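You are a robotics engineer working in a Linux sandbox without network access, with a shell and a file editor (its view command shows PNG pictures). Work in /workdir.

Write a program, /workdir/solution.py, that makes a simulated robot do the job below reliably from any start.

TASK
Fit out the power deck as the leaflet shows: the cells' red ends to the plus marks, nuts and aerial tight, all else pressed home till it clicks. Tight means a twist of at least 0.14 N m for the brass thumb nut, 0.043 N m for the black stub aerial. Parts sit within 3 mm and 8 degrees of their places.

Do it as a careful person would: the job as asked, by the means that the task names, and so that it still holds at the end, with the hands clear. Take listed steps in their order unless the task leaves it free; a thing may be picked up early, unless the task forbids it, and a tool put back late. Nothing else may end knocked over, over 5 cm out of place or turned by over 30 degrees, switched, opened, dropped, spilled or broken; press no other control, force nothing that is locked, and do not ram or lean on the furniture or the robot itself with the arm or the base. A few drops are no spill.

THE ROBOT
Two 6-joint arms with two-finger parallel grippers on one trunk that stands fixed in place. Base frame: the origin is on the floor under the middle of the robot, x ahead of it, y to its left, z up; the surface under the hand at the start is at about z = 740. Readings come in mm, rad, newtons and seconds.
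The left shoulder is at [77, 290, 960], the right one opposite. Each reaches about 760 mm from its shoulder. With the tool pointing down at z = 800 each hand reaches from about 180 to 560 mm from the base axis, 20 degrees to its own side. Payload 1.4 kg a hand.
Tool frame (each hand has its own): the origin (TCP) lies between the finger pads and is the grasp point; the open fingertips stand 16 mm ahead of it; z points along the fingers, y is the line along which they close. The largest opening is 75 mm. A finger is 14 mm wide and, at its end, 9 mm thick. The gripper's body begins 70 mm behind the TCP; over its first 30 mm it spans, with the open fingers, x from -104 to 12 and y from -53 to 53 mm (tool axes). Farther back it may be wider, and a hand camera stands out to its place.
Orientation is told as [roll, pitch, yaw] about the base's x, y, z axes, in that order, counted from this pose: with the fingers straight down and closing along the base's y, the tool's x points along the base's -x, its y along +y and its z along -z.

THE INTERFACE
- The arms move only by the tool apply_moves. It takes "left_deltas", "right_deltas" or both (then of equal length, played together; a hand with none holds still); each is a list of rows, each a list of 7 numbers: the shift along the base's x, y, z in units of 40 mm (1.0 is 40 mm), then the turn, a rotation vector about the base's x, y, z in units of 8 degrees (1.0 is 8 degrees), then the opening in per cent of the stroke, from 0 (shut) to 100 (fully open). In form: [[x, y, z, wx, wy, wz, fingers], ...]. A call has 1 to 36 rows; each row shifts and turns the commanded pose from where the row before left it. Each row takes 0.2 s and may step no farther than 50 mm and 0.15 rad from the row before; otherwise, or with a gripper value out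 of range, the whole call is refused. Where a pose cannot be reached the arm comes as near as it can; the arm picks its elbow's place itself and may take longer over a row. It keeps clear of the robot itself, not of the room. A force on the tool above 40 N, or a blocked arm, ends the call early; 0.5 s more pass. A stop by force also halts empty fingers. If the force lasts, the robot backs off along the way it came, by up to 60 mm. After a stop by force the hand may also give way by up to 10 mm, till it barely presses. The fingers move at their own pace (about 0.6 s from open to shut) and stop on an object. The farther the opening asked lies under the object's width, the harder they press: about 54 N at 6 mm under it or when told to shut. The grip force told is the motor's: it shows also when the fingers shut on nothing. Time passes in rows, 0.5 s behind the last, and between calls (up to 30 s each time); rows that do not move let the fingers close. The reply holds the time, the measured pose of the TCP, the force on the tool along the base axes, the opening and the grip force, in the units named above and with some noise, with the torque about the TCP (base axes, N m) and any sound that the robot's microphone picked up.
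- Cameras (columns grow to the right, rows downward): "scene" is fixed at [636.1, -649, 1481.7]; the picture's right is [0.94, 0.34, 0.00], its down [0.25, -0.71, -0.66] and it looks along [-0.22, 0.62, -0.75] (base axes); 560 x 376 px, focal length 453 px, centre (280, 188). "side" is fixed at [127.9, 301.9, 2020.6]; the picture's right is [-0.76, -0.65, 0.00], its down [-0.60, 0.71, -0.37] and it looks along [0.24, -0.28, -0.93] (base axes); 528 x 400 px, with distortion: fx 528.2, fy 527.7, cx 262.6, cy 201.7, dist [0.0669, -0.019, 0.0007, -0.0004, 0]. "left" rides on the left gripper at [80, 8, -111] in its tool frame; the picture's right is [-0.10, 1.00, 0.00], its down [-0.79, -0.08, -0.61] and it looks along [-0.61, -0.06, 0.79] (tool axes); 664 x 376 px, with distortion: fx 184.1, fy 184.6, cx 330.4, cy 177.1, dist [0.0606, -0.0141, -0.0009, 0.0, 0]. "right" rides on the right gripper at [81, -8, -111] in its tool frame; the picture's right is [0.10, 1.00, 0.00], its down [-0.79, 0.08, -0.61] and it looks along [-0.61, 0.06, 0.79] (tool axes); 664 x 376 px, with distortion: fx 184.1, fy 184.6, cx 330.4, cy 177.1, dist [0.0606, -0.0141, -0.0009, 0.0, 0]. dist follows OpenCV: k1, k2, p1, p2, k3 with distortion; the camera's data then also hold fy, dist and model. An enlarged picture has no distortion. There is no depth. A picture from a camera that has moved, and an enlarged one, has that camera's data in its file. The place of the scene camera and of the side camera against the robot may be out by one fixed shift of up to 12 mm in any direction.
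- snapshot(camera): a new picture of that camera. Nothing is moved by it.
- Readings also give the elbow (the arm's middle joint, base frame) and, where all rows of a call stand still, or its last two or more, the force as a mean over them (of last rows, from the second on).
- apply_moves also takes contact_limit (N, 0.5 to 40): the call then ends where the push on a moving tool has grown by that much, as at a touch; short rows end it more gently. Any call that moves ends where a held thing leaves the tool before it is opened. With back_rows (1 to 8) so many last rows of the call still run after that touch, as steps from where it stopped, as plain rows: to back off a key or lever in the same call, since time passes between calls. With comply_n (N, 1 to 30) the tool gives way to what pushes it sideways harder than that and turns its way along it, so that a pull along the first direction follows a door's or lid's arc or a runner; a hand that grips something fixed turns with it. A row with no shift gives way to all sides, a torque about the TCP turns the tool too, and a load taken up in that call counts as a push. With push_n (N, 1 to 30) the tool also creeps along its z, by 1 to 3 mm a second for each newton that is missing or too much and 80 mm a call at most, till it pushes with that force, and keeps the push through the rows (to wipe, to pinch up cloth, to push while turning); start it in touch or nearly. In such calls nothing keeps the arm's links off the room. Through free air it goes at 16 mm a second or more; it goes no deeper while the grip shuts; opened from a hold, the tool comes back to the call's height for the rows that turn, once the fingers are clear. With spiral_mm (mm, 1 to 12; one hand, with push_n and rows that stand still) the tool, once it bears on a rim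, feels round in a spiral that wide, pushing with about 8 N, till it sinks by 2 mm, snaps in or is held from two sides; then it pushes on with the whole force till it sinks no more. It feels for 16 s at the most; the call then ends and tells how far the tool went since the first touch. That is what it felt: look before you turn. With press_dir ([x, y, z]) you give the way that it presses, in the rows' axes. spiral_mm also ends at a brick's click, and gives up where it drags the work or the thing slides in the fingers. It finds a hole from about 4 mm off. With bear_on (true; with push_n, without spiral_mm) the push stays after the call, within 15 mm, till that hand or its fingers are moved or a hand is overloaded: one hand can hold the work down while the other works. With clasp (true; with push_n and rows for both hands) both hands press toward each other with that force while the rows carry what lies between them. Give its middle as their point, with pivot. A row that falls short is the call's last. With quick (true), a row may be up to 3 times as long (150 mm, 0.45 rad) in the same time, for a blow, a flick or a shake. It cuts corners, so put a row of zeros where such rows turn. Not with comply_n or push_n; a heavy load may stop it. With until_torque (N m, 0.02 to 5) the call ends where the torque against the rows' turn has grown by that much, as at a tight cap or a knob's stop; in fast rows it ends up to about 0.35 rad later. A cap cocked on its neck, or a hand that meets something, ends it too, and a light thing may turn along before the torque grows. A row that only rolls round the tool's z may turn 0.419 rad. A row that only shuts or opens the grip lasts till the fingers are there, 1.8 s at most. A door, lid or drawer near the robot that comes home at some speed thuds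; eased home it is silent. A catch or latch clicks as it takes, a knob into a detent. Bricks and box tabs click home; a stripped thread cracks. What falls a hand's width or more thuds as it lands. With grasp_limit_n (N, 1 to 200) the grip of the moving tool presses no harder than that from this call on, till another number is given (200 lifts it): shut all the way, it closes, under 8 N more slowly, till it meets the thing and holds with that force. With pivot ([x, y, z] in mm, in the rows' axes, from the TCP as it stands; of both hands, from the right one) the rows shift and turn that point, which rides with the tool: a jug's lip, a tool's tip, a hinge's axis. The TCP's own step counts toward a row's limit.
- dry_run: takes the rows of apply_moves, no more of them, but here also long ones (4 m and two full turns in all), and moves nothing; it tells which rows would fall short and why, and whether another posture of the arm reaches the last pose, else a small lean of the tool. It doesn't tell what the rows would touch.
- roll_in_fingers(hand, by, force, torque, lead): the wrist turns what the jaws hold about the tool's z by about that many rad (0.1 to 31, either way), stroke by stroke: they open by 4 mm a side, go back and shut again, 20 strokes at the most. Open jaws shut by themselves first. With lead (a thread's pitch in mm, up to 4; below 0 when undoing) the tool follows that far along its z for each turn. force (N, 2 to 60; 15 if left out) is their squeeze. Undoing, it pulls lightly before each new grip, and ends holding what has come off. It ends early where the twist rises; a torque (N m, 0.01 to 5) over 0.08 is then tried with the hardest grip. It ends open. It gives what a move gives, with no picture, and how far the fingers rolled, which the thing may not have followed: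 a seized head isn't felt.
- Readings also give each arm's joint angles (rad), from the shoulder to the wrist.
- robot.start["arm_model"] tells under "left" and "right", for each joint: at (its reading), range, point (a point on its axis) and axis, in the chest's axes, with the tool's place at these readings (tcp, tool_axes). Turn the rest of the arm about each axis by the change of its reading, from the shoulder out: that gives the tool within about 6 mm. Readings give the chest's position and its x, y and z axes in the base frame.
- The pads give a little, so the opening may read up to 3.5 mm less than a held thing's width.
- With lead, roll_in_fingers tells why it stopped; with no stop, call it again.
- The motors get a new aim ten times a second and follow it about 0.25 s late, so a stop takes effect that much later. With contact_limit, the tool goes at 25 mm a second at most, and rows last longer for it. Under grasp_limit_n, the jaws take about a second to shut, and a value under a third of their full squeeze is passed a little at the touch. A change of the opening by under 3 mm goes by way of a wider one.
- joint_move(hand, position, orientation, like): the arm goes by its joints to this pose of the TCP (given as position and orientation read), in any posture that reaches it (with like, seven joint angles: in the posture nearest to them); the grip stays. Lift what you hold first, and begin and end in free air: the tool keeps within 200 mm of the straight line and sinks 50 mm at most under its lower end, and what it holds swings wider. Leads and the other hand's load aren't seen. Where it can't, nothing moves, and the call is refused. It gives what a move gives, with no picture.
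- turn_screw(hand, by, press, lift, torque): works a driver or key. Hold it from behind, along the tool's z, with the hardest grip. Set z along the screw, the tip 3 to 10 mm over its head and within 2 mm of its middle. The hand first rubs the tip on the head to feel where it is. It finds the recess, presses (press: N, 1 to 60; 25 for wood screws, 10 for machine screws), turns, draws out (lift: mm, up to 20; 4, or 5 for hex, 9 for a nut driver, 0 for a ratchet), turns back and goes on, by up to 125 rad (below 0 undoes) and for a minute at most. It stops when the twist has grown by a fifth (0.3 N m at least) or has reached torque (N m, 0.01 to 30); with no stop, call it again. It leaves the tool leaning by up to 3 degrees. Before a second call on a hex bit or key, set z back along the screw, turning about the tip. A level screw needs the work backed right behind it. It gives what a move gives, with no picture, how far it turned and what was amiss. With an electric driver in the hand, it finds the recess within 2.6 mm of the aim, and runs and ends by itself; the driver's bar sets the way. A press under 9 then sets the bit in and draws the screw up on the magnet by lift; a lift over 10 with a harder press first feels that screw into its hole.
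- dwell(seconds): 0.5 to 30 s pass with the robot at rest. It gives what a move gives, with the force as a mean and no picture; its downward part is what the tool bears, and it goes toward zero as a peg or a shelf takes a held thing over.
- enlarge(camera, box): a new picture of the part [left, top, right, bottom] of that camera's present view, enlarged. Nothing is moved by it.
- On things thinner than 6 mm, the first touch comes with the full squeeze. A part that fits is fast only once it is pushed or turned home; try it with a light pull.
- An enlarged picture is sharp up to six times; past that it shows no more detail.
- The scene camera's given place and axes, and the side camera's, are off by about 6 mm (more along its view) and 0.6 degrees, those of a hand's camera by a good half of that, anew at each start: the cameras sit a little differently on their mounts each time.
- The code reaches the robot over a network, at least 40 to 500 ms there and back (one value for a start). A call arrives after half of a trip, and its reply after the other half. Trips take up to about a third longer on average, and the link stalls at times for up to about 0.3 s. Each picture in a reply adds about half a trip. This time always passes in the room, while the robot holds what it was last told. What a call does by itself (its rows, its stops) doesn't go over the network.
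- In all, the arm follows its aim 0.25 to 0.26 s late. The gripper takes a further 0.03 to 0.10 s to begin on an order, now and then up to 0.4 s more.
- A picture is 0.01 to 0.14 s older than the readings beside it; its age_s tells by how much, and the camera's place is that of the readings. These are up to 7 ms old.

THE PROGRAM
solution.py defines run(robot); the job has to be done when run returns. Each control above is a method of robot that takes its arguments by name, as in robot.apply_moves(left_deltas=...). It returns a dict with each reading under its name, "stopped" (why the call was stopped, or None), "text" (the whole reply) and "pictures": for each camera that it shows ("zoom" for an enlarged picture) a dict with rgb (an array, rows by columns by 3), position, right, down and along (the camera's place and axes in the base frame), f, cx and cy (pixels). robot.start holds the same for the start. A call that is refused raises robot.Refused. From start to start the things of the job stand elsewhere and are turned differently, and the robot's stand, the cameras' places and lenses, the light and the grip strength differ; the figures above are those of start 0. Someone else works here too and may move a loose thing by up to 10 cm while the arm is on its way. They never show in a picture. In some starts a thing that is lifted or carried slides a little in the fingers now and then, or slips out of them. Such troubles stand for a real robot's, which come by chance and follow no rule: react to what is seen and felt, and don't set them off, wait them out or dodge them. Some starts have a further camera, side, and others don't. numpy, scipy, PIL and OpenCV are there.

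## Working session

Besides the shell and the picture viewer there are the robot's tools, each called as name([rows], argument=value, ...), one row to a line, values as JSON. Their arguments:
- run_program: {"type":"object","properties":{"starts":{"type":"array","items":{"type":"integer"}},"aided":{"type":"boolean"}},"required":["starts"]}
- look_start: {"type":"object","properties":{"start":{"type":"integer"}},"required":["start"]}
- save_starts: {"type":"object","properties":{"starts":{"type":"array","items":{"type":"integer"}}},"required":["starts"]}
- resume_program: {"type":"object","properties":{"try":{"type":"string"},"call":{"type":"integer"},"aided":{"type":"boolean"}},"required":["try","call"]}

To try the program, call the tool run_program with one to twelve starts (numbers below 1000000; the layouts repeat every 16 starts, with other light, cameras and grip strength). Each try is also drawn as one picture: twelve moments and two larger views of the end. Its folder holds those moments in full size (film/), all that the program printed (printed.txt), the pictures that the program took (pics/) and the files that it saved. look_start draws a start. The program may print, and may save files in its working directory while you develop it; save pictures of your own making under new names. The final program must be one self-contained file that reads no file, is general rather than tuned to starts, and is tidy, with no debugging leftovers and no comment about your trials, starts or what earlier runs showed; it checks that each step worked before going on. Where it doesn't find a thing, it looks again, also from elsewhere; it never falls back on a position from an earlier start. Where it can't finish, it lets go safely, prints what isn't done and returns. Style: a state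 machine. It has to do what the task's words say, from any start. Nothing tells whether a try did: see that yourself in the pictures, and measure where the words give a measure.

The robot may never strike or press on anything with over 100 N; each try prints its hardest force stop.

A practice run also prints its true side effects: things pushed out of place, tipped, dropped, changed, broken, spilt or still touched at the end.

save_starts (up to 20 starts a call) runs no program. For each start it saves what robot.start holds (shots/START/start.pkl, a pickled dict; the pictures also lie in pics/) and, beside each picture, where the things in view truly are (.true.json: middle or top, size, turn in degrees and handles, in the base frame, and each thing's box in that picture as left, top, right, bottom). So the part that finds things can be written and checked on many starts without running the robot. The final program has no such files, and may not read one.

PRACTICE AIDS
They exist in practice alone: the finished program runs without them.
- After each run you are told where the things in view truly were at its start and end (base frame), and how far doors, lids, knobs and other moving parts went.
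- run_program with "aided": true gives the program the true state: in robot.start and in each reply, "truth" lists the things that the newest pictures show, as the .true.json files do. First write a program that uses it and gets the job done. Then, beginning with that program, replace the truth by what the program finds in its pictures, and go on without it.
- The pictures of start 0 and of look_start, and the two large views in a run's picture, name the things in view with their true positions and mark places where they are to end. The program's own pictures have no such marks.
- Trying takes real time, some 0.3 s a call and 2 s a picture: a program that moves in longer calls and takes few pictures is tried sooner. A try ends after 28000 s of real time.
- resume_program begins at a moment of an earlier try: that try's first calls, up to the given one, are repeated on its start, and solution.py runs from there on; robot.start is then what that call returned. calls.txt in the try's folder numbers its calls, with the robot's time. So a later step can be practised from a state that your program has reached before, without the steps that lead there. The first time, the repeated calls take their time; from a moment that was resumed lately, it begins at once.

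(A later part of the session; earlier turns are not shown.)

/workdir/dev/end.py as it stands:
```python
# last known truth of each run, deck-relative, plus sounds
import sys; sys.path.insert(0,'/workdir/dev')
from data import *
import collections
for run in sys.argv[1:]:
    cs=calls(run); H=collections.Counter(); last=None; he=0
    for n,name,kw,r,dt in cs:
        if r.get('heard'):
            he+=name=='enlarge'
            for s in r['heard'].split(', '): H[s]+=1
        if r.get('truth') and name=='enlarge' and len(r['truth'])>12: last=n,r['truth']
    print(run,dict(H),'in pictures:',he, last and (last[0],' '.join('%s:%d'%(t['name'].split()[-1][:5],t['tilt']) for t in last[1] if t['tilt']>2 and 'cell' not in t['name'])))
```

run_program(starts=[259,264,273,283,295,319,320,345,354,358,364,365], aided=true)

```text
start 259: the program ran to its end; ended at 2541 s after 1123 calls; force stops 0; side effects: none; picture: runs/024_start259/film.png
truly, at the start (base frame, mm): green main board middle [505.0, 181.0, 755.0], turned -86.0 degrees; brass thumb nut middle [218.0, 82.0, 749.0], turned 26.0 degrees; brass thumb nut middle [567.0, 0.0, 749.0], turned -50.0 degrees; teal round cell middle [251.0, 202.0, 749.0], turned 69.0 degrees; teal round cell middle [343.0, 189.0, 749.0], turned 100.0 degrees; orange cell clamp middle [568.0, -310.0, 745.0], turned -58.0 degrees; finned motor driver middle [531.0, -181.0, 750.0], turned -93.0 degrees; finned motor driver middle [463.0, -328.0, 750.0], turned 107.0 degrees; green charger module middle [343.0, -208.0, 748.0], turned -140.0 degrees; red fuse middle [275.0, -260.0, 743.0], turned -60.0 degrees; blue fuse middle [443.0, -172.0, 743.0], turned -101.0 degrees; black relay middle [428.0, 84.0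, 752.0], turned 143.0 degrees; grey radio receiver middle [408.0, 177.0, 750.0], turned -106.0 degrees; black stub aerial middle [595.0, -117.0, 771.0], turned -169.0 degrees; yellow arming link middle [423.0, -10.0, 756.0], turned -72.0 degrees; board rest middle [505.0, 181.0, 745.0], turned -86.0 degrees
truly, at the end (base frame, mm): green main board middle [349.0, -57.0, 762.0], turned -90.0 degrees; brass thumb nut middle [330.0, -4.0, 768.0], turned -30.0 degrees; brass thumb nut middle [330.0, -108.0, 768.0], turned -173.0 degrees; teal round cell middle [313.0, 56.0, 763.0], turned -90.0 degrees; teal round cell middle [347.0, 56.0, 763.0], turned -90.0 degrees; orange cell clamp middle [330.0, 78.0, 778.0], turned -91.0 degrees; finned motor driver middle [363.0, -43.0, 769.0], turned -91.0 degrees; finned motor driver middle [363.0, -13.0, 769.0], turned 90.0 degrees; green charger module middle [363.0, -83.0, 767.0], turned -90.0 degrees; red fuse middle [333.0, -31.0, 769.0], turned -90.0 degrees; blue fuse middle [333.0, -53.0, 769.0], turned -90.0 degrees; black relay middle [332.0, -79.0, 771.0], turned 89.0 degrees; grey radio receiver middle [297.0, -40.0, 760.0], turned -92.0 degrees; black stub aerial middle [297.0, -49.0, 795.0], turned -148.0 degrees; yellow arming link middle [297.0, -84.0, 766.0], turned -91.0 degrees; black mudguard middle [275.0, -405.0, 750.0], turned -88.0 degrees
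truly, parts that move: pickup rear right wheel turns from 0 (shut) to 360 (open) degrees: 0 at the start, 0 to 0 on the way, 0 at the end
END None 0

start 264: the program ran to its end; ended at 1914 s after 1024 calls; force stops 0; side effects: none; picture: runs/024_start264/film.png
truly, at the start (base frame, mm): green main board middle [486.0, 244.0, 755.0], turned -93.0 degrees; brass thumb nut middle [574.0, 181.0, 749.0], turned -65.0 degrees; brass thumb nut middle [384.0, 241.0, 749.0], turned -169.0 degrees; teal round cell middle [286.0, 48.0, 749.0], turned 77.0 degrees; teal round cell middle [515.0, -71.0, 749.0], turned -67.0 degrees; orange cell clamp middle [529.0, -261.0, 745.0], turned 79.0 degrees; finned motor driver middle [529.0, -171.0, 750.0], turned 112.0 degrees; finned motor driver middle [338.0, -157.0, 750.0], turned -96.0 degrees; green charger module middle [490.0, 143.0, 748.0], turned -45.0 degrees; red fuse middle [310.0, 245.0, 743.0], turned -137.0 degrees; blue fuse middle [285.0, -17.0, 743.0], turned -158.0 degrees; black relay middle [382.0, -211.0, 752.0], turned 91.0 degrees; grey radio receiver middle [626.0, 75.0, 750.0], turned -93.0 degrees; black stub aerial middle [448.0, -215.0, 771.0], turned -170.0 degrees; yellow arming link middle [461.0, -122.0, 756.0], turned 86.0 degrees; pickup rear right wheel middle [352.0, -494.0, 766.0], turned to 0.0 degrees (shut 0.0, open 360.0)
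truly, at the end (base frame, mm): green main board middle [399.0, -7.0, 762.0], turned -90.0 degrees; brass thumb nut middle [380.0, 46.0, 768.0], turned 35.0 degrees; brass thumb nut middle [380.0, -58.0, 768.0], turned 38.0 degrees; teal round cell middle [397.0, 106.0, 763.0], turned -90.0 degrees; teal round cell middle [363.0, 106.0, 763.0], turned -90.0 degrees; orange cell clamp middle [380.0, 128.0, 778.0], turned 90.0 degrees; finned motor driver middle [413.0, 37.0, 769.0], turned 90.0 degrees; finned motor driver middle [413.0, 7.0, 769.0], turned -91.0 degrees; green charger module middle [413.0, -33.0, 767.0], turned -90.0 degrees; red fuse middle [383.0, 20.0, 768.0], turned 90.0 degrees; blue fuse middle [383.0, -3.0, 769.0], turned 89.0 degrees; black relay middle [382.0, -29.0, 772.0], turned 89.0 degrees; grey radio receiver middle [347.0, 10.0, 760.0], turned -92.0 degrees; black stub aerial middle [347.0, 1.0, 795.0], turned -162.0 degrees; yellow arming link middle [347.0, -34.0, 766.0], turned 90.0 degrees; pickup rear right wheel middle [352.0, -494.0, 766.0], turned to 0.0 degrees (shut 0.0, open 360.0)
truly, parts that move: pickup rear right wheel turns from 0 (shut) to 360 (open) degrees: 0 at the start, 0 to 0 on the way, 0 at the end
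END None 0

start 273: the program ran to its end; ended at 1994 s after 1006 calls; force stops 0; side effects: none; picture: runs/024_start273/film.png
truly, at the start (base frame, mm): green main board middle [544.0, 176.0, 755.0], turned -102.0 degrees; brass thumb nut middle [454.0, 242.0, 749.0], turned 72.0 degrees; brass thumb nut middle [465.0, 160.0, 749.0], turned -178.0 degrees; teal round cell middle [500.0, -106.0, 749.0], turned -164.0 degrees; teal round cell middle [569.0, 36.0, 757.0], turned -97.0 degrees; orange cell clamp middle [467.0, -219.0, 745.0], turned -65.0 degrees; finned motor driver middle [353.0, -177.0, 750.0], turned 135.0 degrees; finned motor driver middle [306.0, -110.0, 750.0], turned 84.0 degrees; green charger module middle [519.0, -278.0, 748.0], turned -169.0 degrees; red fuse middle [276.0, -68.0, 743.0], turned 78.0 degrees; blue fuse middle [555.0, -230.0, 743.0], turned 15.0 degrees; black relay middle [286.0, 23.0, 752.0], turned 64.0 degrees; grey radio receiver middle [284.0, 132.0, 750.0], turned 62.0 degrees; black stub aerial middle [596.0, -137.0, 771.0], turned 145.0 degrees; yellow arming link middle [586.0, -91.0, 756.0], turned 125.0 degrees; pickup rear right wheel middle [352.0, -494.0, 766.0], turned to 0.0 degrees (shut 0.0, open 360.0)
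truly, at the end (base frame, mm): green main board middle [399.0, -6.0, 762.0], turned -90.0 degrees; brass thumb nut middle [380.0, -58.0, 768.0], turned 10.0 degrees; brass thumb nut middle [380.0, 46.0, 768.0], turned 14.0 degrees; teal round cell middle [363.0, 106.0, 762.0], turned -91.0 degrees; teal round cell middle [397.0, 106.0, 763.0], turned -91.0 degrees; orange cell clamp middle [380.0, 128.0, 778.0], turned -90.0 degrees; finned motor driver middle [414.0, 38.0, 769.0], turned 89.0 degrees; finned motor driver middle [413.0, 8.0, 769.0], turned 89.0 degrees; green charger module middle [413.0, -33.0, 767.0], turned -91.0 degrees; red fuse middle [383.0, 20.0, 769.0], turned 90.0 degrees; blue fuse middle [383.0, -2.0, 769.0], turned 89.0 degrees; black relay middle [382.0, -28.0, 771.0], turned 89.0 degrees; grey radio receiver middle [347.0, 10.0, 760.0], turned -92.0 degrees; black stub aerial middle [347.0, 1.0, 795.0], turned -23.0 degrees; yellow arming link middle [347.0, -34.0, 766.0], turned 90.0 degrees; pickup rear right wheel middle [352.0, -494.0, 766.0], turned to 0.0 degrees (shut 0.0, open 360.0)
truly, parts that move: pickup rear right wheel turns from 0 (shut) to 360 (open) degrees: 0 at the start, 0 to 0 on the way, 0 at the end
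END None 0

start 283: the program ran to its end; ended at 2628 s after 1366 calls; force stops 0; side effects: none; picture: runs/024_start283/film.png
truly, at the start (base frame, mm): green main board middle [448.0, 207.0, 755.0], turned -82.0 degrees; brass thumb nut middle [232.0, -158.0, 749.0], turned 78.0 degrees; brass thumb nut middle [528.0, 125.0, 749.0], turned 84.0 degrees; teal round cell middle [265.0, 166.0, 749.0], turned 88.0 degrees; teal round cell middle [287.0, 246.0, 749.0], turned -161.0 degrees; orange cell clamp middle [588.0, -295.0, 745.0], turned -57.0 degrees; finned motor driver middle [550.0, -207.0, 750.0], turned 170.0 degrees; finned motor driver middle [420.0, -284.0, 750.0], turned -79.0 degrees; green charger module middle [280.0, -219.0, 748.0], turned 136.0 degrees; red fuse middle [353.0, -203.0, 743.0], turned -129.0 degrees; blue fuse middle [426.0, 67.0, 743.0], turned 76.0 degrees; black relay middle [558.0, -50.0, 752.0], turned 64.0 degrees; grey radio receiver middle [522.0, 187.0, 750.0], turned -143.0 degrees; black stub aerial middle [395.0, -222.0, 771.0], turned 159.0 degrees; yellow arming link middle [561.0, -90.0, 756.0], turned -29.0 degrees; board rest middle [448.0, 207.0, 745.0], turned -82.0 degrees
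truly, at the end (base frame, mm): green main board middle [349.0, -56.0, 762.0], turned -90.0 degrees; brass thumb nut middle [330.0, -108.0, 768.0], turned 84.0 degrees; brass thumb nut middle [330.0, -4.0, 768.0], turned 84.0 degrees; teal round cell middle [348.0, 56.0, 763.0], turned -90.0 degrees; teal round cell middle [314.0, 56.0, 762.0], turned -90.0 degrees; orange cell clamp middle [331.0, 78.0, 778.0], turned -90.0 degrees; finned motor driver middle [445.0, -128.0, 751.0], turned -29.0 degrees; finned motor driver middle [363.0, -12.0, 769.0], turned -90.0 degrees; green charger module middle [363.0, -82.0, 767.0], turned -90.0 degrees; red fuse middle [333.0, -30.0, 769.0], turned -90.0 degrees; blue fuse middle [333.0, -52.0, 769.0], turned 90.0 degrees; black relay middle [332.0, -78.0, 772.0], turned 89.0 degrees; grey radio receiver middle [529.0, 121.0, 751.0], turned 151.0 degrees; black stub aerial middle [330.0, -2.0, 808.0], turned 133.0 degrees; yellow arming link middle [297.0, -84.0, 766.0], turned -90.0 degrees; black mudguard middle [275.0, -405.0, 750.0], turned -88.0 degrees
skip: many tries
skip: many tries
skip: many tries
END None 0

start 295: the program ran to its end; ended at 2986 s after 1221 calls; force stops 0; side effects: pd link is still touched; picture: runs/024_start295/film.png
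truly, at the start (base frame, mm): green main board middle [529.0, 237.0, 755.0], turned -88.0 degrees; brass thumb nut middle [614.0, 165.0, 749.0], turned -110.0 degrees; brass thumb nut middle [276.0, -68.0, 749.0], turned 169.0 degrees; teal round cell middle [408.0, 273.0, 749.0], turned -172.0 degrees; teal round cell middle [472.0, 5.0, 749.0], turned -125.0 degrees; orange cell clamp middle [466.0, -152.0, 745.0], turned -105.0 degrees; finned motor driver middle [309.0, 194.0, 750.0], turned -125.0 degrees; finned motor driver middle [494.0, 142.0, 750.0], turned 48.0 degrees; green charger module middle [610.0, 110.0, 748.0], turned 63.0 degrees; red fuse middle [509.0, -268.0, 743.0], turned 58.0 degrees; blue fuse middle [619.0, -281.0, 743.0], turned -4.0 degrees; black relay middle [599.0, -55.0, 752.0], turned -11.0 degrees; grey radio receiver middle [365.0, 225.0, 750.0], turned 18.0 degrees; black stub aerial middle [551.0, -116.0, 771.0], turned -156.0 degrees; yellow arming link middle [262.0, 78.0, 756.0], turned -175.0 degrees; black mudguard middle [325.0, -355.0, 750.0], turned -88.0 degrees
truly, at the end (base frame, mm): green main board middle [399.0, -5.0, 762.0], turned -90.0 degrees; brass thumb nut middle [380.0, -58.0, 768.0], turned 104.0 degrees; brass thumb nut middle [380.0, 46.0, 768.0], turned 105.0 degrees; teal round cell middle [363.0, 106.0, 762.0], turned -90.0 degrees; teal round cell middle [397.0, 106.0, 763.0], turned -90.0 degrees; orange cell clamp middle [380.0, 128.0, 778.0], turned -90.0 degrees; finned motor driver middle [413.0, 38.0, 769.0], turned -91.0 degrees; finned motor driver middle [413.0, 8.0, 769.0], turned 89.0 degrees; green charger module middle [413.0, -32.0, 767.0], turned -90.0 degrees; red fuse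 middle [383.0, 21.0, 769.0], turned 90.0 degrees; blue fuse middle [393.0, -126.0, 743.0], turned -142.0 degrees; black relay middle [382.0, -27.0, 772.0], turned 90.0 degrees; grey radio receiver middle [347.0, 10.0, 760.0], turned -92.0 degrees; black stub aerial middle [347.0, 1.0, 795.0], turned 114.0 degrees; yellow arming link middle [77.0, 56.0, 146.0], turned -149.0 degrees; pickup rear right wheel middle [352.0, -494.0, 766.0], turned to 0.0 degrees (shut 0.0, open 360.0)
truly, parts that move: pickup rear right wheel turns from 0 (shut) to 360 (open) degrees: 0 at the start, 0 to 0 on the way, 0 at the end
skip: many tries
skip: many tries
END None 0

start 319: the program ran to its end; ended at 2486 s after 1132 calls; force stops 0; side effects: none; picture: runs/024_start319/film.png
truly, at the start (base frame, mm): green main board middle [402.0, 210.0, 755.0], turned -85.0 degrees; brass thumb nut middle [318.0, 165.0, 749.0], turned 16.0 degrees; brass thumb nut middle [271.0, 229.0, 749.0], turned -51.0 degrees; teal round cell middle [449.0, 105.0, 749.0], turned -1.0 degrees; teal round cell middle [426.0, -81.0, 749.0], turned 82.0 degrees; orange cell clamp middle [364.0, -295.0, 745.0], turned -6.0 degrees; finned motor driver middle [242.0, 16.0, 750.0], turned 108.0 degrees; finned motor driver middle [260.0, 122.0, 750.0], turned -87.0 degrees; green charger module middle [386.0, -205.0, 748.0], turned -160.0 degrees; red fuse middle [677.0, -209.0, 743.0], turned 173.0 degrees; blue fuse middle [519.0, 125.0, 743.0], turned -172.0 degrees; black relay middle [336.0, -206.0, 752.0], turned 142.0 degrees; grey radio receiver middle [490.0, 241.0, 750.0], turned 31.0 degrees; black stub aerial middle [571.0, -213.0, 771.0], turned 176.0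 degrees; yellow arming link middle [464.0, -131.0, 756.0], turned -74.0 degrees; cream power deck middle [330.0, -10.0, 761.0], turned -90.0 degrees
truly, at the end (base frame, mm): green main board middle [349.0, -56.0, 762.0], turned -89.0 degrees; brass thumb nut middle [330.0, -108.0, 768.0], turned -156.0 degrees; brass thumb nut middle [330.0, -4.0, 768.0], turned -87.0 degrees; teal round cell middle [313.0, 56.0, 762.0], turned -89.0 degrees; teal round cell middle [347.0, 56.0, 763.0], turned -90.0 degrees; orange cell clamp middle [330.0, 78.0, 778.0], turned 90.0 degrees; finned motor driver middle [363.0, -12.0, 769.0], turned 90.0 degrees; finned motor driver middle [276.0, 121.0, 751.0], turned -95.0 degrees; green charger module middle [363.0, -74.0, 772.0], turned -89.0 degrees; red fuse middle [333.0, -30.0, 768.0], turned -89.0 degrees; blue fuse middle [333.0, -52.0, 768.0], turned 90.0 degrees; black relay middle [310.0, -183.0, 748.0], turned -139.0 degrees; grey radio receiver middle [490.0, 241.0, 750.0], turned 31.0 degrees; black stub aerial middle [571.0, -213.0, 771.0], turned 176.0 degrees; yellow arming link middle [464.0, -131.0, 756.0], turned -74.0 degrees; black mudguard middle [275.0, -405.0, 750.0], turned -88.0 degrees
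truly, parts that move: pickup rear right wheel turns from 0 (shut) to 360 (open) degrees: 0 at the start, 0 to 0 on the way, 0 at the end; pickup rear left wheel turns from 0 (shut) to 360 (open) degrees: 0 at the start, 0 to 0 on the way, 0 at the end
skip: many tries
skip: many tries
END None 0

start 320: the program ran to its end; ended at 2239 s after 1078 calls; force stops 0; side effects: none; picture: runs/024_start320/film.png
truly, at the start (base frame, mm): green main board middle [574.0, 109.0, 755.0], turned -115.0 degrees; brass thumb nut middle [280.0, 40.0, 749.0], turned 147.0 degrees; brass thumb nut middle [630.0, -28.0, 749.0], turned -55.0 degrees; teal round cell middle [340.0, 194.0, 749.0], turned -130.0 degrees; teal round cell middle [302.0, 99.0, 749.0], turned 29.0 degrees; orange cell clamp middle [425.0, -345.0, 745.0], turned -14.0 degrees; finned motor driver middle [478.0, -135.0, 750.0], turned 5.0 degrees; finned motor driver middle [474.0, -82.0, 750.0], turned 122.0 degrees; green charger module middle [400.0, -246.0, 748.0], turned -98.0 degrees; red fuse middle [289.0, -14.0, 743.0], turned 155.0 degrees; blue fuse middle [360.0, -195.0, 745.0], turned 90.0 degrees; black relay middle [551.0, -357.0, 752.0], turned -170.0 degrees; grey radio receiver middle [454.0, 120.0, 750.0], turned 119.0 degrees; black stub aerial middle [625.0, -290.0, 771.0], turned 174.0 degrees; yellow arming link middle [283.0, -142.0, 756.0], turned -74.0 degrees; cream power deck middle [380.0, -60.0, 761.0], turned -90.0 degrees
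truly, at the end (base frame, mm): green main board middle [399.0, -106.0, 762.0], turned -90.0 degrees; brass thumb nut middle [380.0, -54.0, 768.0], turned 109.0 degrees; brass thumb nut middle [380.0, -158.0, 768.0], turned -140.0 degrees; teal round cell middle [363.0, 6.0, 763.0], turned -91.0 degrees; teal round cell middle [397.0, 6.0, 763.0], turned -90.0 degrees; orange cell clamp middle [380.0, 28.0, 778.0], turned -90.0 degrees; finned motor driver middle [413.0, -92.0, 769.0], turned -91.0 degrees; finned motor driver middle [413.0, -62.0, 769.0], turned -91.0 degrees; green charger module middle [413.0, -133.0, 767.0], turned -90.0 degrees; red fuse middle [383.0, -80.0, 769.0], turned -91.0 degrees; blue fuse middle [383.0, -102.0, 768.0], turned -90.0 degrees; black relay middle [382.0, -128.0, 771.0], turned -91.0 degrees; grey radio receiver middle [347.0, -90.0, 760.0], turned -91.0 degrees; black stub aerial middle [347.0, -99.0, 795.0], turned 121.0 degrees; yellow arming link middle [347.0, -134.0, 766.0], turned 90.0 degrees; black mudguard middle [325.0, -455.0, 750.0], turned -88.0 degrees
END None 0

start 345: the program ran to its end; ended at 2055 s after 954 calls; force stops 0; side effects: none; picture: runs/024_start345/film.png
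truly, at the start (base frame, mm): green main board middle [597.0, 48.0, 755.0], turned -100.0 degrees; brass thumb nut middle [474.0, -140.0, 749.0], turned 84.0 degrees; brass thumb nut middle [289.0, -116.0, 749.0], turned 176.0 degrees; teal round cell middle [613.0, -240.0, 749.0], turned 163.0 degrees; teal round cell middle [497.0, -263.0, 749.0], turned -166.0 degrees; orange cell clamp middle [618.0, -380.0, 745.0], turned 175.0 degrees; finned motor driver middle [350.0, -331.0, 750.0], turned -83.0 degrees; finned motor driver middle [286.0, -220.0, 750.0], turned -59.0 degrees; green charger module middle [635.0, -169.0, 748.0], turned 24.0 degrees; red fuse middle [525.0, -426.0, 743.0], turned 139.0 degrees; blue fuse middle [369.0, 105.0, 743.0], turned 83.0 degrees; black relay middle [468.0, -191.0, 752.0], turned -33.0 degrees; grey radio receiver middle [457.0, 124.0, 750.0], turned -69.0 degrees; black stub aerial middle [531.0, -319.0, 771.0], turned 156.0 degrees; yellow arming link middle [275.0, -293.0, 756.0], turned 107.0 degrees; cream power deck middle [380.0, -110.0, 761.0], turned -90.0 degrees
truly, at the end (base frame, mm): green main board middle [399.0, -156.0, 762.0], turned -90.0 degrees; brass thumb nut middle [380.0, -104.0, 768.0], turned 94.0 degrees; brass thumb nut middle [380.0, -208.0, 768.0], turned -154.0 degrees; teal round cell middle [363.0, -44.0, 762.0], turned -91.0 degrees; teal round cell middle [397.0, -44.0, 763.0], turned -90.0 degrees; orange cell clamp middle [380.0, -22.0, 778.0], turned -90.0 degrees; finned motor driver middle [413.0, -142.0, 769.0], turned -91.0 degrees; finned motor driver middle [413.0, -112.0, 769.0], turned -91.0 degrees; green charger module middle [413.0, -183.0, 767.0], turned -90.0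 degrees; red fuse middle [383.0, -130.0, 769.0], turned 90.0 degrees; blue fuse middle [383.0, -152.0, 768.0], turned 89.0 degrees; black relay middle [382.0, -178.0, 771.0], turned 89.0 degrees; grey radio receiver middle [347.0, -140.0, 760.0], turned -92.0 degrees; black stub aerial middle [347.0, -149.0, 795.0], turned 130.0 degrees; yellow arming link middle [347.0, -184.0, 766.0], turned -90.0 degrees; black mudguard middle [325.0, -505.0, 750.0], turned -88.0 degrees
END None 0

start 354: the program ran to its end; ended at 2033 s after 1032 calls; force stops 0; side effects: none; picture: runs/024_start354/film.png
truly, at the start (base frame, mm): green main board middle [553.0, 235.0, 755.0], turned -94.0 degrees; brass thumb nut middle [289.0, 199.0, 749.0], turned -152.0 degrees; brass thumb nut middle [412.0, 217.0, 749.0], turned 126.0 degrees; teal round cell middle [487.0, -123.0, 749.0], turned -58.0 degrees; teal round cell middle [486.0, 179.0, 749.0], turned -102.0 degrees; orange cell clamp middle [697.0, -243.0, 745.0], turned 129.0 degrees; finned motor driver middle [264.0, -29.0, 750.0], turned -113.0 degrees; finned motor driver middle [471.0, 43.0, 750.0], turned -75.0 degrees; green charger module middle [282.0, -96.0, 748.0], turned 91.0 degrees; red fuse middle [344.0, 269.0, 743.0], turned -82.0 degrees; blue fuse middle [391.0, -113.0, 743.0], turned -26.0 degrees; black relay middle [283.0, 34.0, 752.0], turned 180.0 degrees; grey radio receiver middle [395.0, 274.0, 750.0], turned 104.0 degrees; black stub aerial middle [591.0, -83.0, 771.0], turned 148.0 degrees; yellow arming link middle [389.0, -209.0, 756.0], turned -55.0 degrees; black mudguard middle [325.0, -355.0, 750.0], turned -88.0 degrees
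truly, at the end (base frame, mm): green main board middle [400.0, -6.0, 762.0], turned -90.0 degrees; brass thumb nut middle [380.0, -58.0, 768.0], turned -101.0 degrees; brass thumb nut middle [380.0, 46.0, 768.0], turned 134.0 degrees; teal round cell middle [363.0, 106.0, 763.0], turned -90.0 degrees; teal round cell middle [397.0, 106.0, 763.0], turned -90.0 degrees; orange cell clamp middle [380.0, 128.0, 778.0], turned 90.0 degrees; finned motor driver middle [414.0, 8.0, 769.0], turned -91.0 degrees; finned motor driver middle [414.0, 38.0, 769.0], turned -90.0 degrees; green charger module middle [413.0, -32.0, 767.0], turned -90.0 degrees; red fuse middle [384.0, 21.0, 769.0], turned 90.0 degrees; blue fuse middle [384.0, -2.0, 769.0], turned -90.0 degrees; black relay middle [382.0, -27.0, 771.0], turned -91.0 degrees; grey radio receiver middle [347.0, 10.0, 760.0], turned -92.0 degrees; black stub aerial middle [347.0, 1.0, 795.0], turned -45.0 degrees; yellow arming link middle [347.0, -34.0, 766.0], turned 90.0 degrees; pickup rear right wheel middle [352.0, -494.0, 766.0], turned to 0.0 degrees (shut 0.0, open 360.0)
truly, parts that move: pickup rear right wheel turns from 0 (shut) to 360 (open) degrees: 0 at the start, 0 to 0 on the way, 0 at the end
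END None 0

start 358: the program ran to its end; ended at 2051 s after 909 calls; force stops 0; side effects: none; picture: runs/024_start358/film.png
truly, at the start (base frame, mm): green main board middle [494.0, 68.0, 755.0], turned -87.0 degrees; brass thumb nut middle [265.0, 121.0, 749.0], turned 46.0 degrees; brass thumb nut middle [419.0, 95.0, 749.0], turned -55.0 degrees; teal round cell middle [232.0, 45.0, 749.0], turned 72.0 degrees; teal round cell middle [301.0, 55.0, 749.0], turned 55.0 degrees; orange cell clamp middle [520.0, -382.0, 745.0], turned -114.0 degrees; finned motor driver middle [281.0, -433.0, 750.0], turned -177.0 degrees; finned motor driver middle [416.0, -118.0, 750.0], turned -148.0 degrees; green charger module middle [496.0, -271.0, 748.0], turned -25.0 degrees; red fuse middle [593.0, -170.0, 743.0], turned -29.0 degrees; blue fuse middle [237.0, -94.0, 743.0], turned -137.0 degrees; black relay middle [223.0, -228.0, 752.0], turned 78.0 degrees; grey radio receiver middle [371.0, 88.0, 750.0], turned 110.0 degrees; black stub aerial middle [505.0, -324.0, 771.0], turned 143.0 degrees; yellow arming link middle [431.0, -239.0, 756.0], turned -174.0 degrees; pickup rear right wheel middle [302.0, -644.0, 766.0], turned to 0.0 degrees (shut 0.0, open 360.0)
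truly, at the end (base frame, mm): green main board middle [349.0, -156.0, 762.0], turned -90.0 degrees; brass thumb nut middle [330.0, -208.0, 768.0], turned -78.0 degrees; brass thumb nut middle [330.0, -104.0, 768.0], turned 158.0 degrees; teal round cell middle [347.0, -44.0, 763.0], turned -91.0 degrees; teal round cell middle [313.0, -44.0, 762.0], turned -90.0 degrees; orange cell clamp middle [330.0, -22.0, 778.0], turned -90.0 degrees; finned motor driver middle [363.0, -142.0, 769.0], turned -91.0 degrees; finned motor driver middle [363.0, -112.0, 769.0], turned -91.0 degrees; green charger module middle [363.0, -182.0, 767.0], turned -91.0 degrees; red fuse middle [333.0, -130.0, 769.0], turned -91.0 degrees; blue fuse middle [333.0, -152.0, 768.0], turned 89.0 degrees; black relay middle [332.0, -178.0, 771.0], turned -91.0 degrees; grey radio receiver middle [297.0, -140.0, 760.0], turned -92.0 degrees; black stub aerial middle [297.0, -149.0, 795.0], turned -179.0 degrees; yellow arming link middle [297.0, -184.0, 766.0], turned -90.0 degrees; black mudguard middle [275.0, -505.0, 750.0], turned -88.0 degrees
truly, parts that move: pickup rear right wheel turns from 0 (shut) to 360 (open) degrees: 0 at the start, 0 to 0 on the way, 0 at the end
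END None 0

start 364: the program ran to its end; ended at 1785 s after 1012 calls; force stops 0; side effects: none; picture: runs/024_start364/film.png
truly, at the start (base frame, mm): green main board middle [346.0, 536.0, 755.0], turned -35.0 degrees; brass thumb nut middle [227.0, 423.0, 749.0], turned -40.0 degrees; brass thumb nut middle [362.0, 421.0, 749.0], turned 17.0 degrees; teal round cell middle [679.0, 172.0, 749.0], turned 157.0 degrees; teal round cell middle [518.0, 431.0, 749.0], turned -62.0 degrees; orange cell clamp middle [521.0, 243.0, 745.0], turned -6.0 degrees; finned motor driver middle [509.0, 104.0, 750.0], turned 30.0 degrees; finned motor driver middle [431.0, 110.0, 750.0], turned 2.0 degrees; green charger module middle [397.0, 65.0, 748.0], turned -108.0 degrees; red fuse middle [221.0, 364.0, 743.0], turned 121.0 degrees; blue fuse middle [480.0, 408.0, 743.0], turned 31.0 degrees; black relay middle [658.0, 301.0, 752.0], turned -48.0 degrees; grey radio receiver middle [234.0, 227.0, 750.0], turned 47.0 degrees; black stub aerial middle [577.0, 378.0, 771.0], turned -140.0 degrees; yellow arming link middle [609.0, 126.0, 756.0], turned -21.0 degrees; cream power deck middle [346.0, 262.0, 761.0], turned -45.0 degrees
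truly, at the end (base frame, mm): green main board middle [392.0, 242.0, 762.0], turned -45.0 degrees; brass thumb nut middle [416.0, 192.0, 768.0], turned -59.0 degrees; brass thumb nut middle [342.0, 265.0, 768.0], turned -95.0 degrees; teal round cell middle [287.0, 295.0, 762.0], turned -45.0 degrees; teal round cell middle [312.0, 320.0, 762.0], turned -45.0 degrees; orange cell clamp middle [284.0, 323.0, 778.0], turned -45.0 degrees; finned motor driver middle [392.0, 262.0, 769.0], turned 135.0 degrees; finned motor driver middle [371.0, 283.0, 769.0], turned 135.0 degrees; green charger module middle [421.0, 233.0, 767.0], turned -45.0 degrees; red fuse middle [362.0, 249.0, 768.0], turned 135.0 degrees; blue fuse middle [378.0, 233.0, 768.0], turned 134.0 degrees; black relay middle [396.0, 214.0, 771.0], turned -44.0 degrees; grey radio receiver middle [345.0, 216.0, 761.0], turned -46.0 degrees; black stub aerial middle [351.0, 210.0, 796.0], turned 85.0 degrees; yellow arming link middle [375.0, 185.0, 766.0], turned -45.0 degrees; board rest middle [346.0, 536.0, 745.0], turned -35.0 degrees
END None 0

start 365: the program ran to its end; ended at 1862 s after 889 calls; force stops 0; side effects: none; picture: runs/024_start365/film.png
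truly, at the start (base frame, mm): green main board middle [556.0, 197.0, 755.0], turned -90.0 degrees; brass thumb nut middle [462.0, 45.0, 749.0], turned -105.0 degrees; brass thumb nut middle [459.0, 277.0, 749.0], turned -142.0 degrees; teal round cell middle [603.0, -107.0, 749.0], turned 82.0 degrees; teal round cell middle [485.0, -133.0, 749.0], turned -102.0 degrees; orange cell clamp middle [527.0, -217.0, 745.0], turned -88.0 degrees; finned motor driver middle [406.0, -268.0, 750.0], turned 26.0 degrees; finned motor driver middle [320.0, -243.0, 750.0], turned 149.0 degrees; green charger module middle [369.0, -139.0, 748.0], turned 9.0 degrees; red fuse middle [354.0, 289.0, 743.0], turned -163.0 degrees; blue fuse middle [584.0, 306.0, 743.0], turned 152.0 degrees; black relay middle [399.0, -204.0, 752.0], turned -167.0 degrees; grey radio receiver middle [450.0, 196.0, 750.0], turned -61.0 degrees; black stub aerial middle [521.0, -70.0, 771.0], turned 144.0 degrees; yellow arming link middle [280.0, -45.0, 756.0], turned -126.0 degrees; pickup rear right wheel middle [352.0, -494.0, 766.0], turned to 0.0 degrees (shut 0.0, open 360.0)
truly, at the end (base frame, mm): green main board middle [399.0, -6.0, 762.0], turned -90.0 degrees; brass thumb nut middle [380.0, 46.0, 768.0], turned 150.0 degrees; brass thumb nut middle [380.0, -58.0, 768.0], turned 72.0 degrees; teal round cell middle [397.0, 106.0, 762.0], turned -90.0 degrees; teal round cell middle [363.0, 106.0, 762.0], turned -90.0 degrees; orange cell clamp middle [380.0, 128.0, 778.0], turned -90.0 degrees; finned motor driver middle [413.0, 8.0, 769.0], turned 89.0 degrees; finned motor driver middle [413.0, 38.0, 769.0], turned 89.0 degrees; green charger module middle [413.0, -32.0, 767.0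], turned -91.0 degrees; red fuse middle [383.0, 20.0, 769.0], turned 90.0 degrees; blue fuse middle [383.0, -1.0, 769.0], turned 90.0 degrees; black relay middle [382.0, -27.0, 772.0], turned -91.0 degrees; grey radio receiver middle [347.0, 10.0, 760.0], turned -92.0 degrees; black stub aerial middle [347.0, 1.0, 795.0], turned -85.0 degrees; yellow arming link middle [347.0, -34.0, 766.0], turned -91.0 degrees; pickup rear right wheel middle [352.0, -494.0, 766.0], turned to 0.0 degrees (shut 0.0, open 360.0)
truly, parts that move: pickup rear right wheel turns from 0 (shut) to 360 (open) degrees: 0 at the start, 0 to 0 on the way, 0 at the end
END None 0
```

```bash
cd /workdir && cp -r src old/src_024 && export OPENBLAS_NUM_THREADS=1 && python3 dev/end.py runs/024_* 2>&1 | cut -c1-260; for r in runs/024_*; do echo $r; tail -1 $r/dbg.txt | cut -c1-400; done
```

```text
Traceback (most recent call last):
  File "/workdir/dev/end.py", line 6, in <module>
    cs=calls(run); H=collections.Counter(); last=None; he=0
  File "/workdir/dev/data.py", line 4, in calls
    with open(f'/workdir/runs/{run}/log.pkl','rb') as f:
         ~~~~^^^^^^^^^^^^^^^^^^^^^^^^^^^^^^^^^^^^^
FileNotFoundError: [Errno 2] No such file or directory: '/workdir/runs/runs/024_start259/log.pkl'
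runs/024_start259
1123 cpu 481.56 {'learn': 6, 'find_deck': 6, '_dump': 4, 'sight': 83, 'route': 10, 'calibrate': 18, 'viewpoint': 4, '__init__': 16, 'find': 194, 'rest': 0, 'fetching': 65, 'approach': 48, 'measure_held': 68, 'inspect': 28, 'set_fitted': 1, 'replan': 0}
runs/024_start264
1024 cpu 377.65 {'learn': 5, 'find_deck': 6, '_dump': 4, 'sight': 84, 'route': 9, 'calibrate': 18, 'viewpoint': 2, '__init__': 13, 'find': 98, 'rest': 0, 'fetching': 58, 'approach': 56, 'measure_held': 65, 'inspect': 33, 'set_fitted': 1, 'replan': 0}
runs/024_start273
1006 cpu 397.82 {'learn': 5, 'find_deck': 6, '_dump': 4, 'sight': 84, 'route': 10, 'calibrate': 17, 'viewpoint': 2, '__init__': 13, 'find': 84, 'rest': 0, 'fetching': 62, 'approach': 78, 'measure_held': 79, 'inspect': 30, 'set_fitted': 1, 'replan': 0}
runs/024_start283
1366 cpu 718.22 {'learn': 9, 'find_deck': 6, '_dump': 6, 'sight': 112, 'route': 11, 'calibrate': 18, 'viewpoint': 5, '__init__': 22, 'find': 284, 'rest': 0, 'fetching': 95, 'approach': 104, 'measure_held': 120, 'inspect': 25, 'set_fitted': 1, 'replan': 1}
runs/024_start295
1221 cpu 543.24 {'learn': 7, 'find_deck': 6, '_dump': 4, 'sight': 79, 'route': 11, 'calibrate': 18, 'viewpoint': 11, '__init__': 24, 'find': 223, 'rest': 0, 'fetching': 52, 'approach': 52, 'measure_held': 69, 'inspect': 28, 'set_fitted': 1, 'replan': 0}
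runs/024_start319
1132 cpu 877.5 {'learn': 12, 'find_deck': 6, '_dump': 5, 'sight': 119, 'route': 8, 'calibrate': 18, 'viewpoint': 6, '__init__': 23, 'find': 306, 'rest': 1, 'fetching': 109, 'approach': 109, 'measure_held': 213, 'inspect': 26, 'set_fitted': 1, 'replan': 0}
runs/024_start320
1078 cpu 441.36 {'learn': 8, 'find_deck': 6, '_dump': 4, 'sight': 100, 'route': 10, 'calibrate': 19, 'viewpoint': 3, '__init__': 15, 'find': 110, 'rest': 0, 'fetching': 68, 'approach': 80, 'measure_held': 74, 'inspect': 35, 'set_fitted': 1, 'replan': 0}
runs/024_start345
954 cpu 332.06 {'learn': 6, 'find_deck': 6, '_dump': 3, 'sight': 95, 'route': 8, 'calibrate': 19, 'viewpoint': 2, '__init__': 13, 'find': 76, 'rest': 0, 'fetching': 38, 'approach': 40, 'measure_held': 70, 'inspect': 39, 'set_fitted': 1, 'replan': 0}
runs/024_start354
1032 cpu 386.03 {'learn': 6, 'find_deck': 6, '_dump': 4, 'sight': 90, 'route': 10, 'calibrate': 18, 'viewpoint': 2, '__init__': 14, 'find': 85, 'rest': 0, 'fetching': 47, 'approach': 53, 'measure_held': 93, 'inspect': 35, 'set_fitted': 1, 'replan': 3}
runs/024_start358
909 cpu 299.9 {'learn': 6, 'find_deck': 6, '_dump': 3, 'sight': 96, 'route': 8, 'calibrate': 17, 'viewpoint': 2, '__init__': 12, 'find': 63, 'rest': 0, 'fetching': 32, 'approach': 29, 'measure_held': 60, 'inspect': 46, 'set_fitted': 2, 'replan': 0}
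runs/024_start364
1012 cpu 355.64 {'learn': 10, 'find_deck': 19, '_dump': 4, 'sight': 118, 'route': 9, 'calibrate': 19, 'viewpoint': 2, '__init__': 13, 'find': 60, 'rest': 0, 'fetching': 28, 'approach': 27, 'measure_held': 75, 'inspect': 68, 'set_fitted': 3, 'replan': 0}
runs/024_start365
889 cpu 316.86 {'learn': 4, 'find_deck': 6, '_dump': 3, 'sight': 87, 'route': 8, 'calibrate': 19, 'viewpoint': 2, '__init__': 11, 'find': 79, 'rest': 0, 'fetching': 38, 'approach': 33, 'measure_held': 66, 'inspect': 37, 'set_fitted': 1, 'replan': 0}
```

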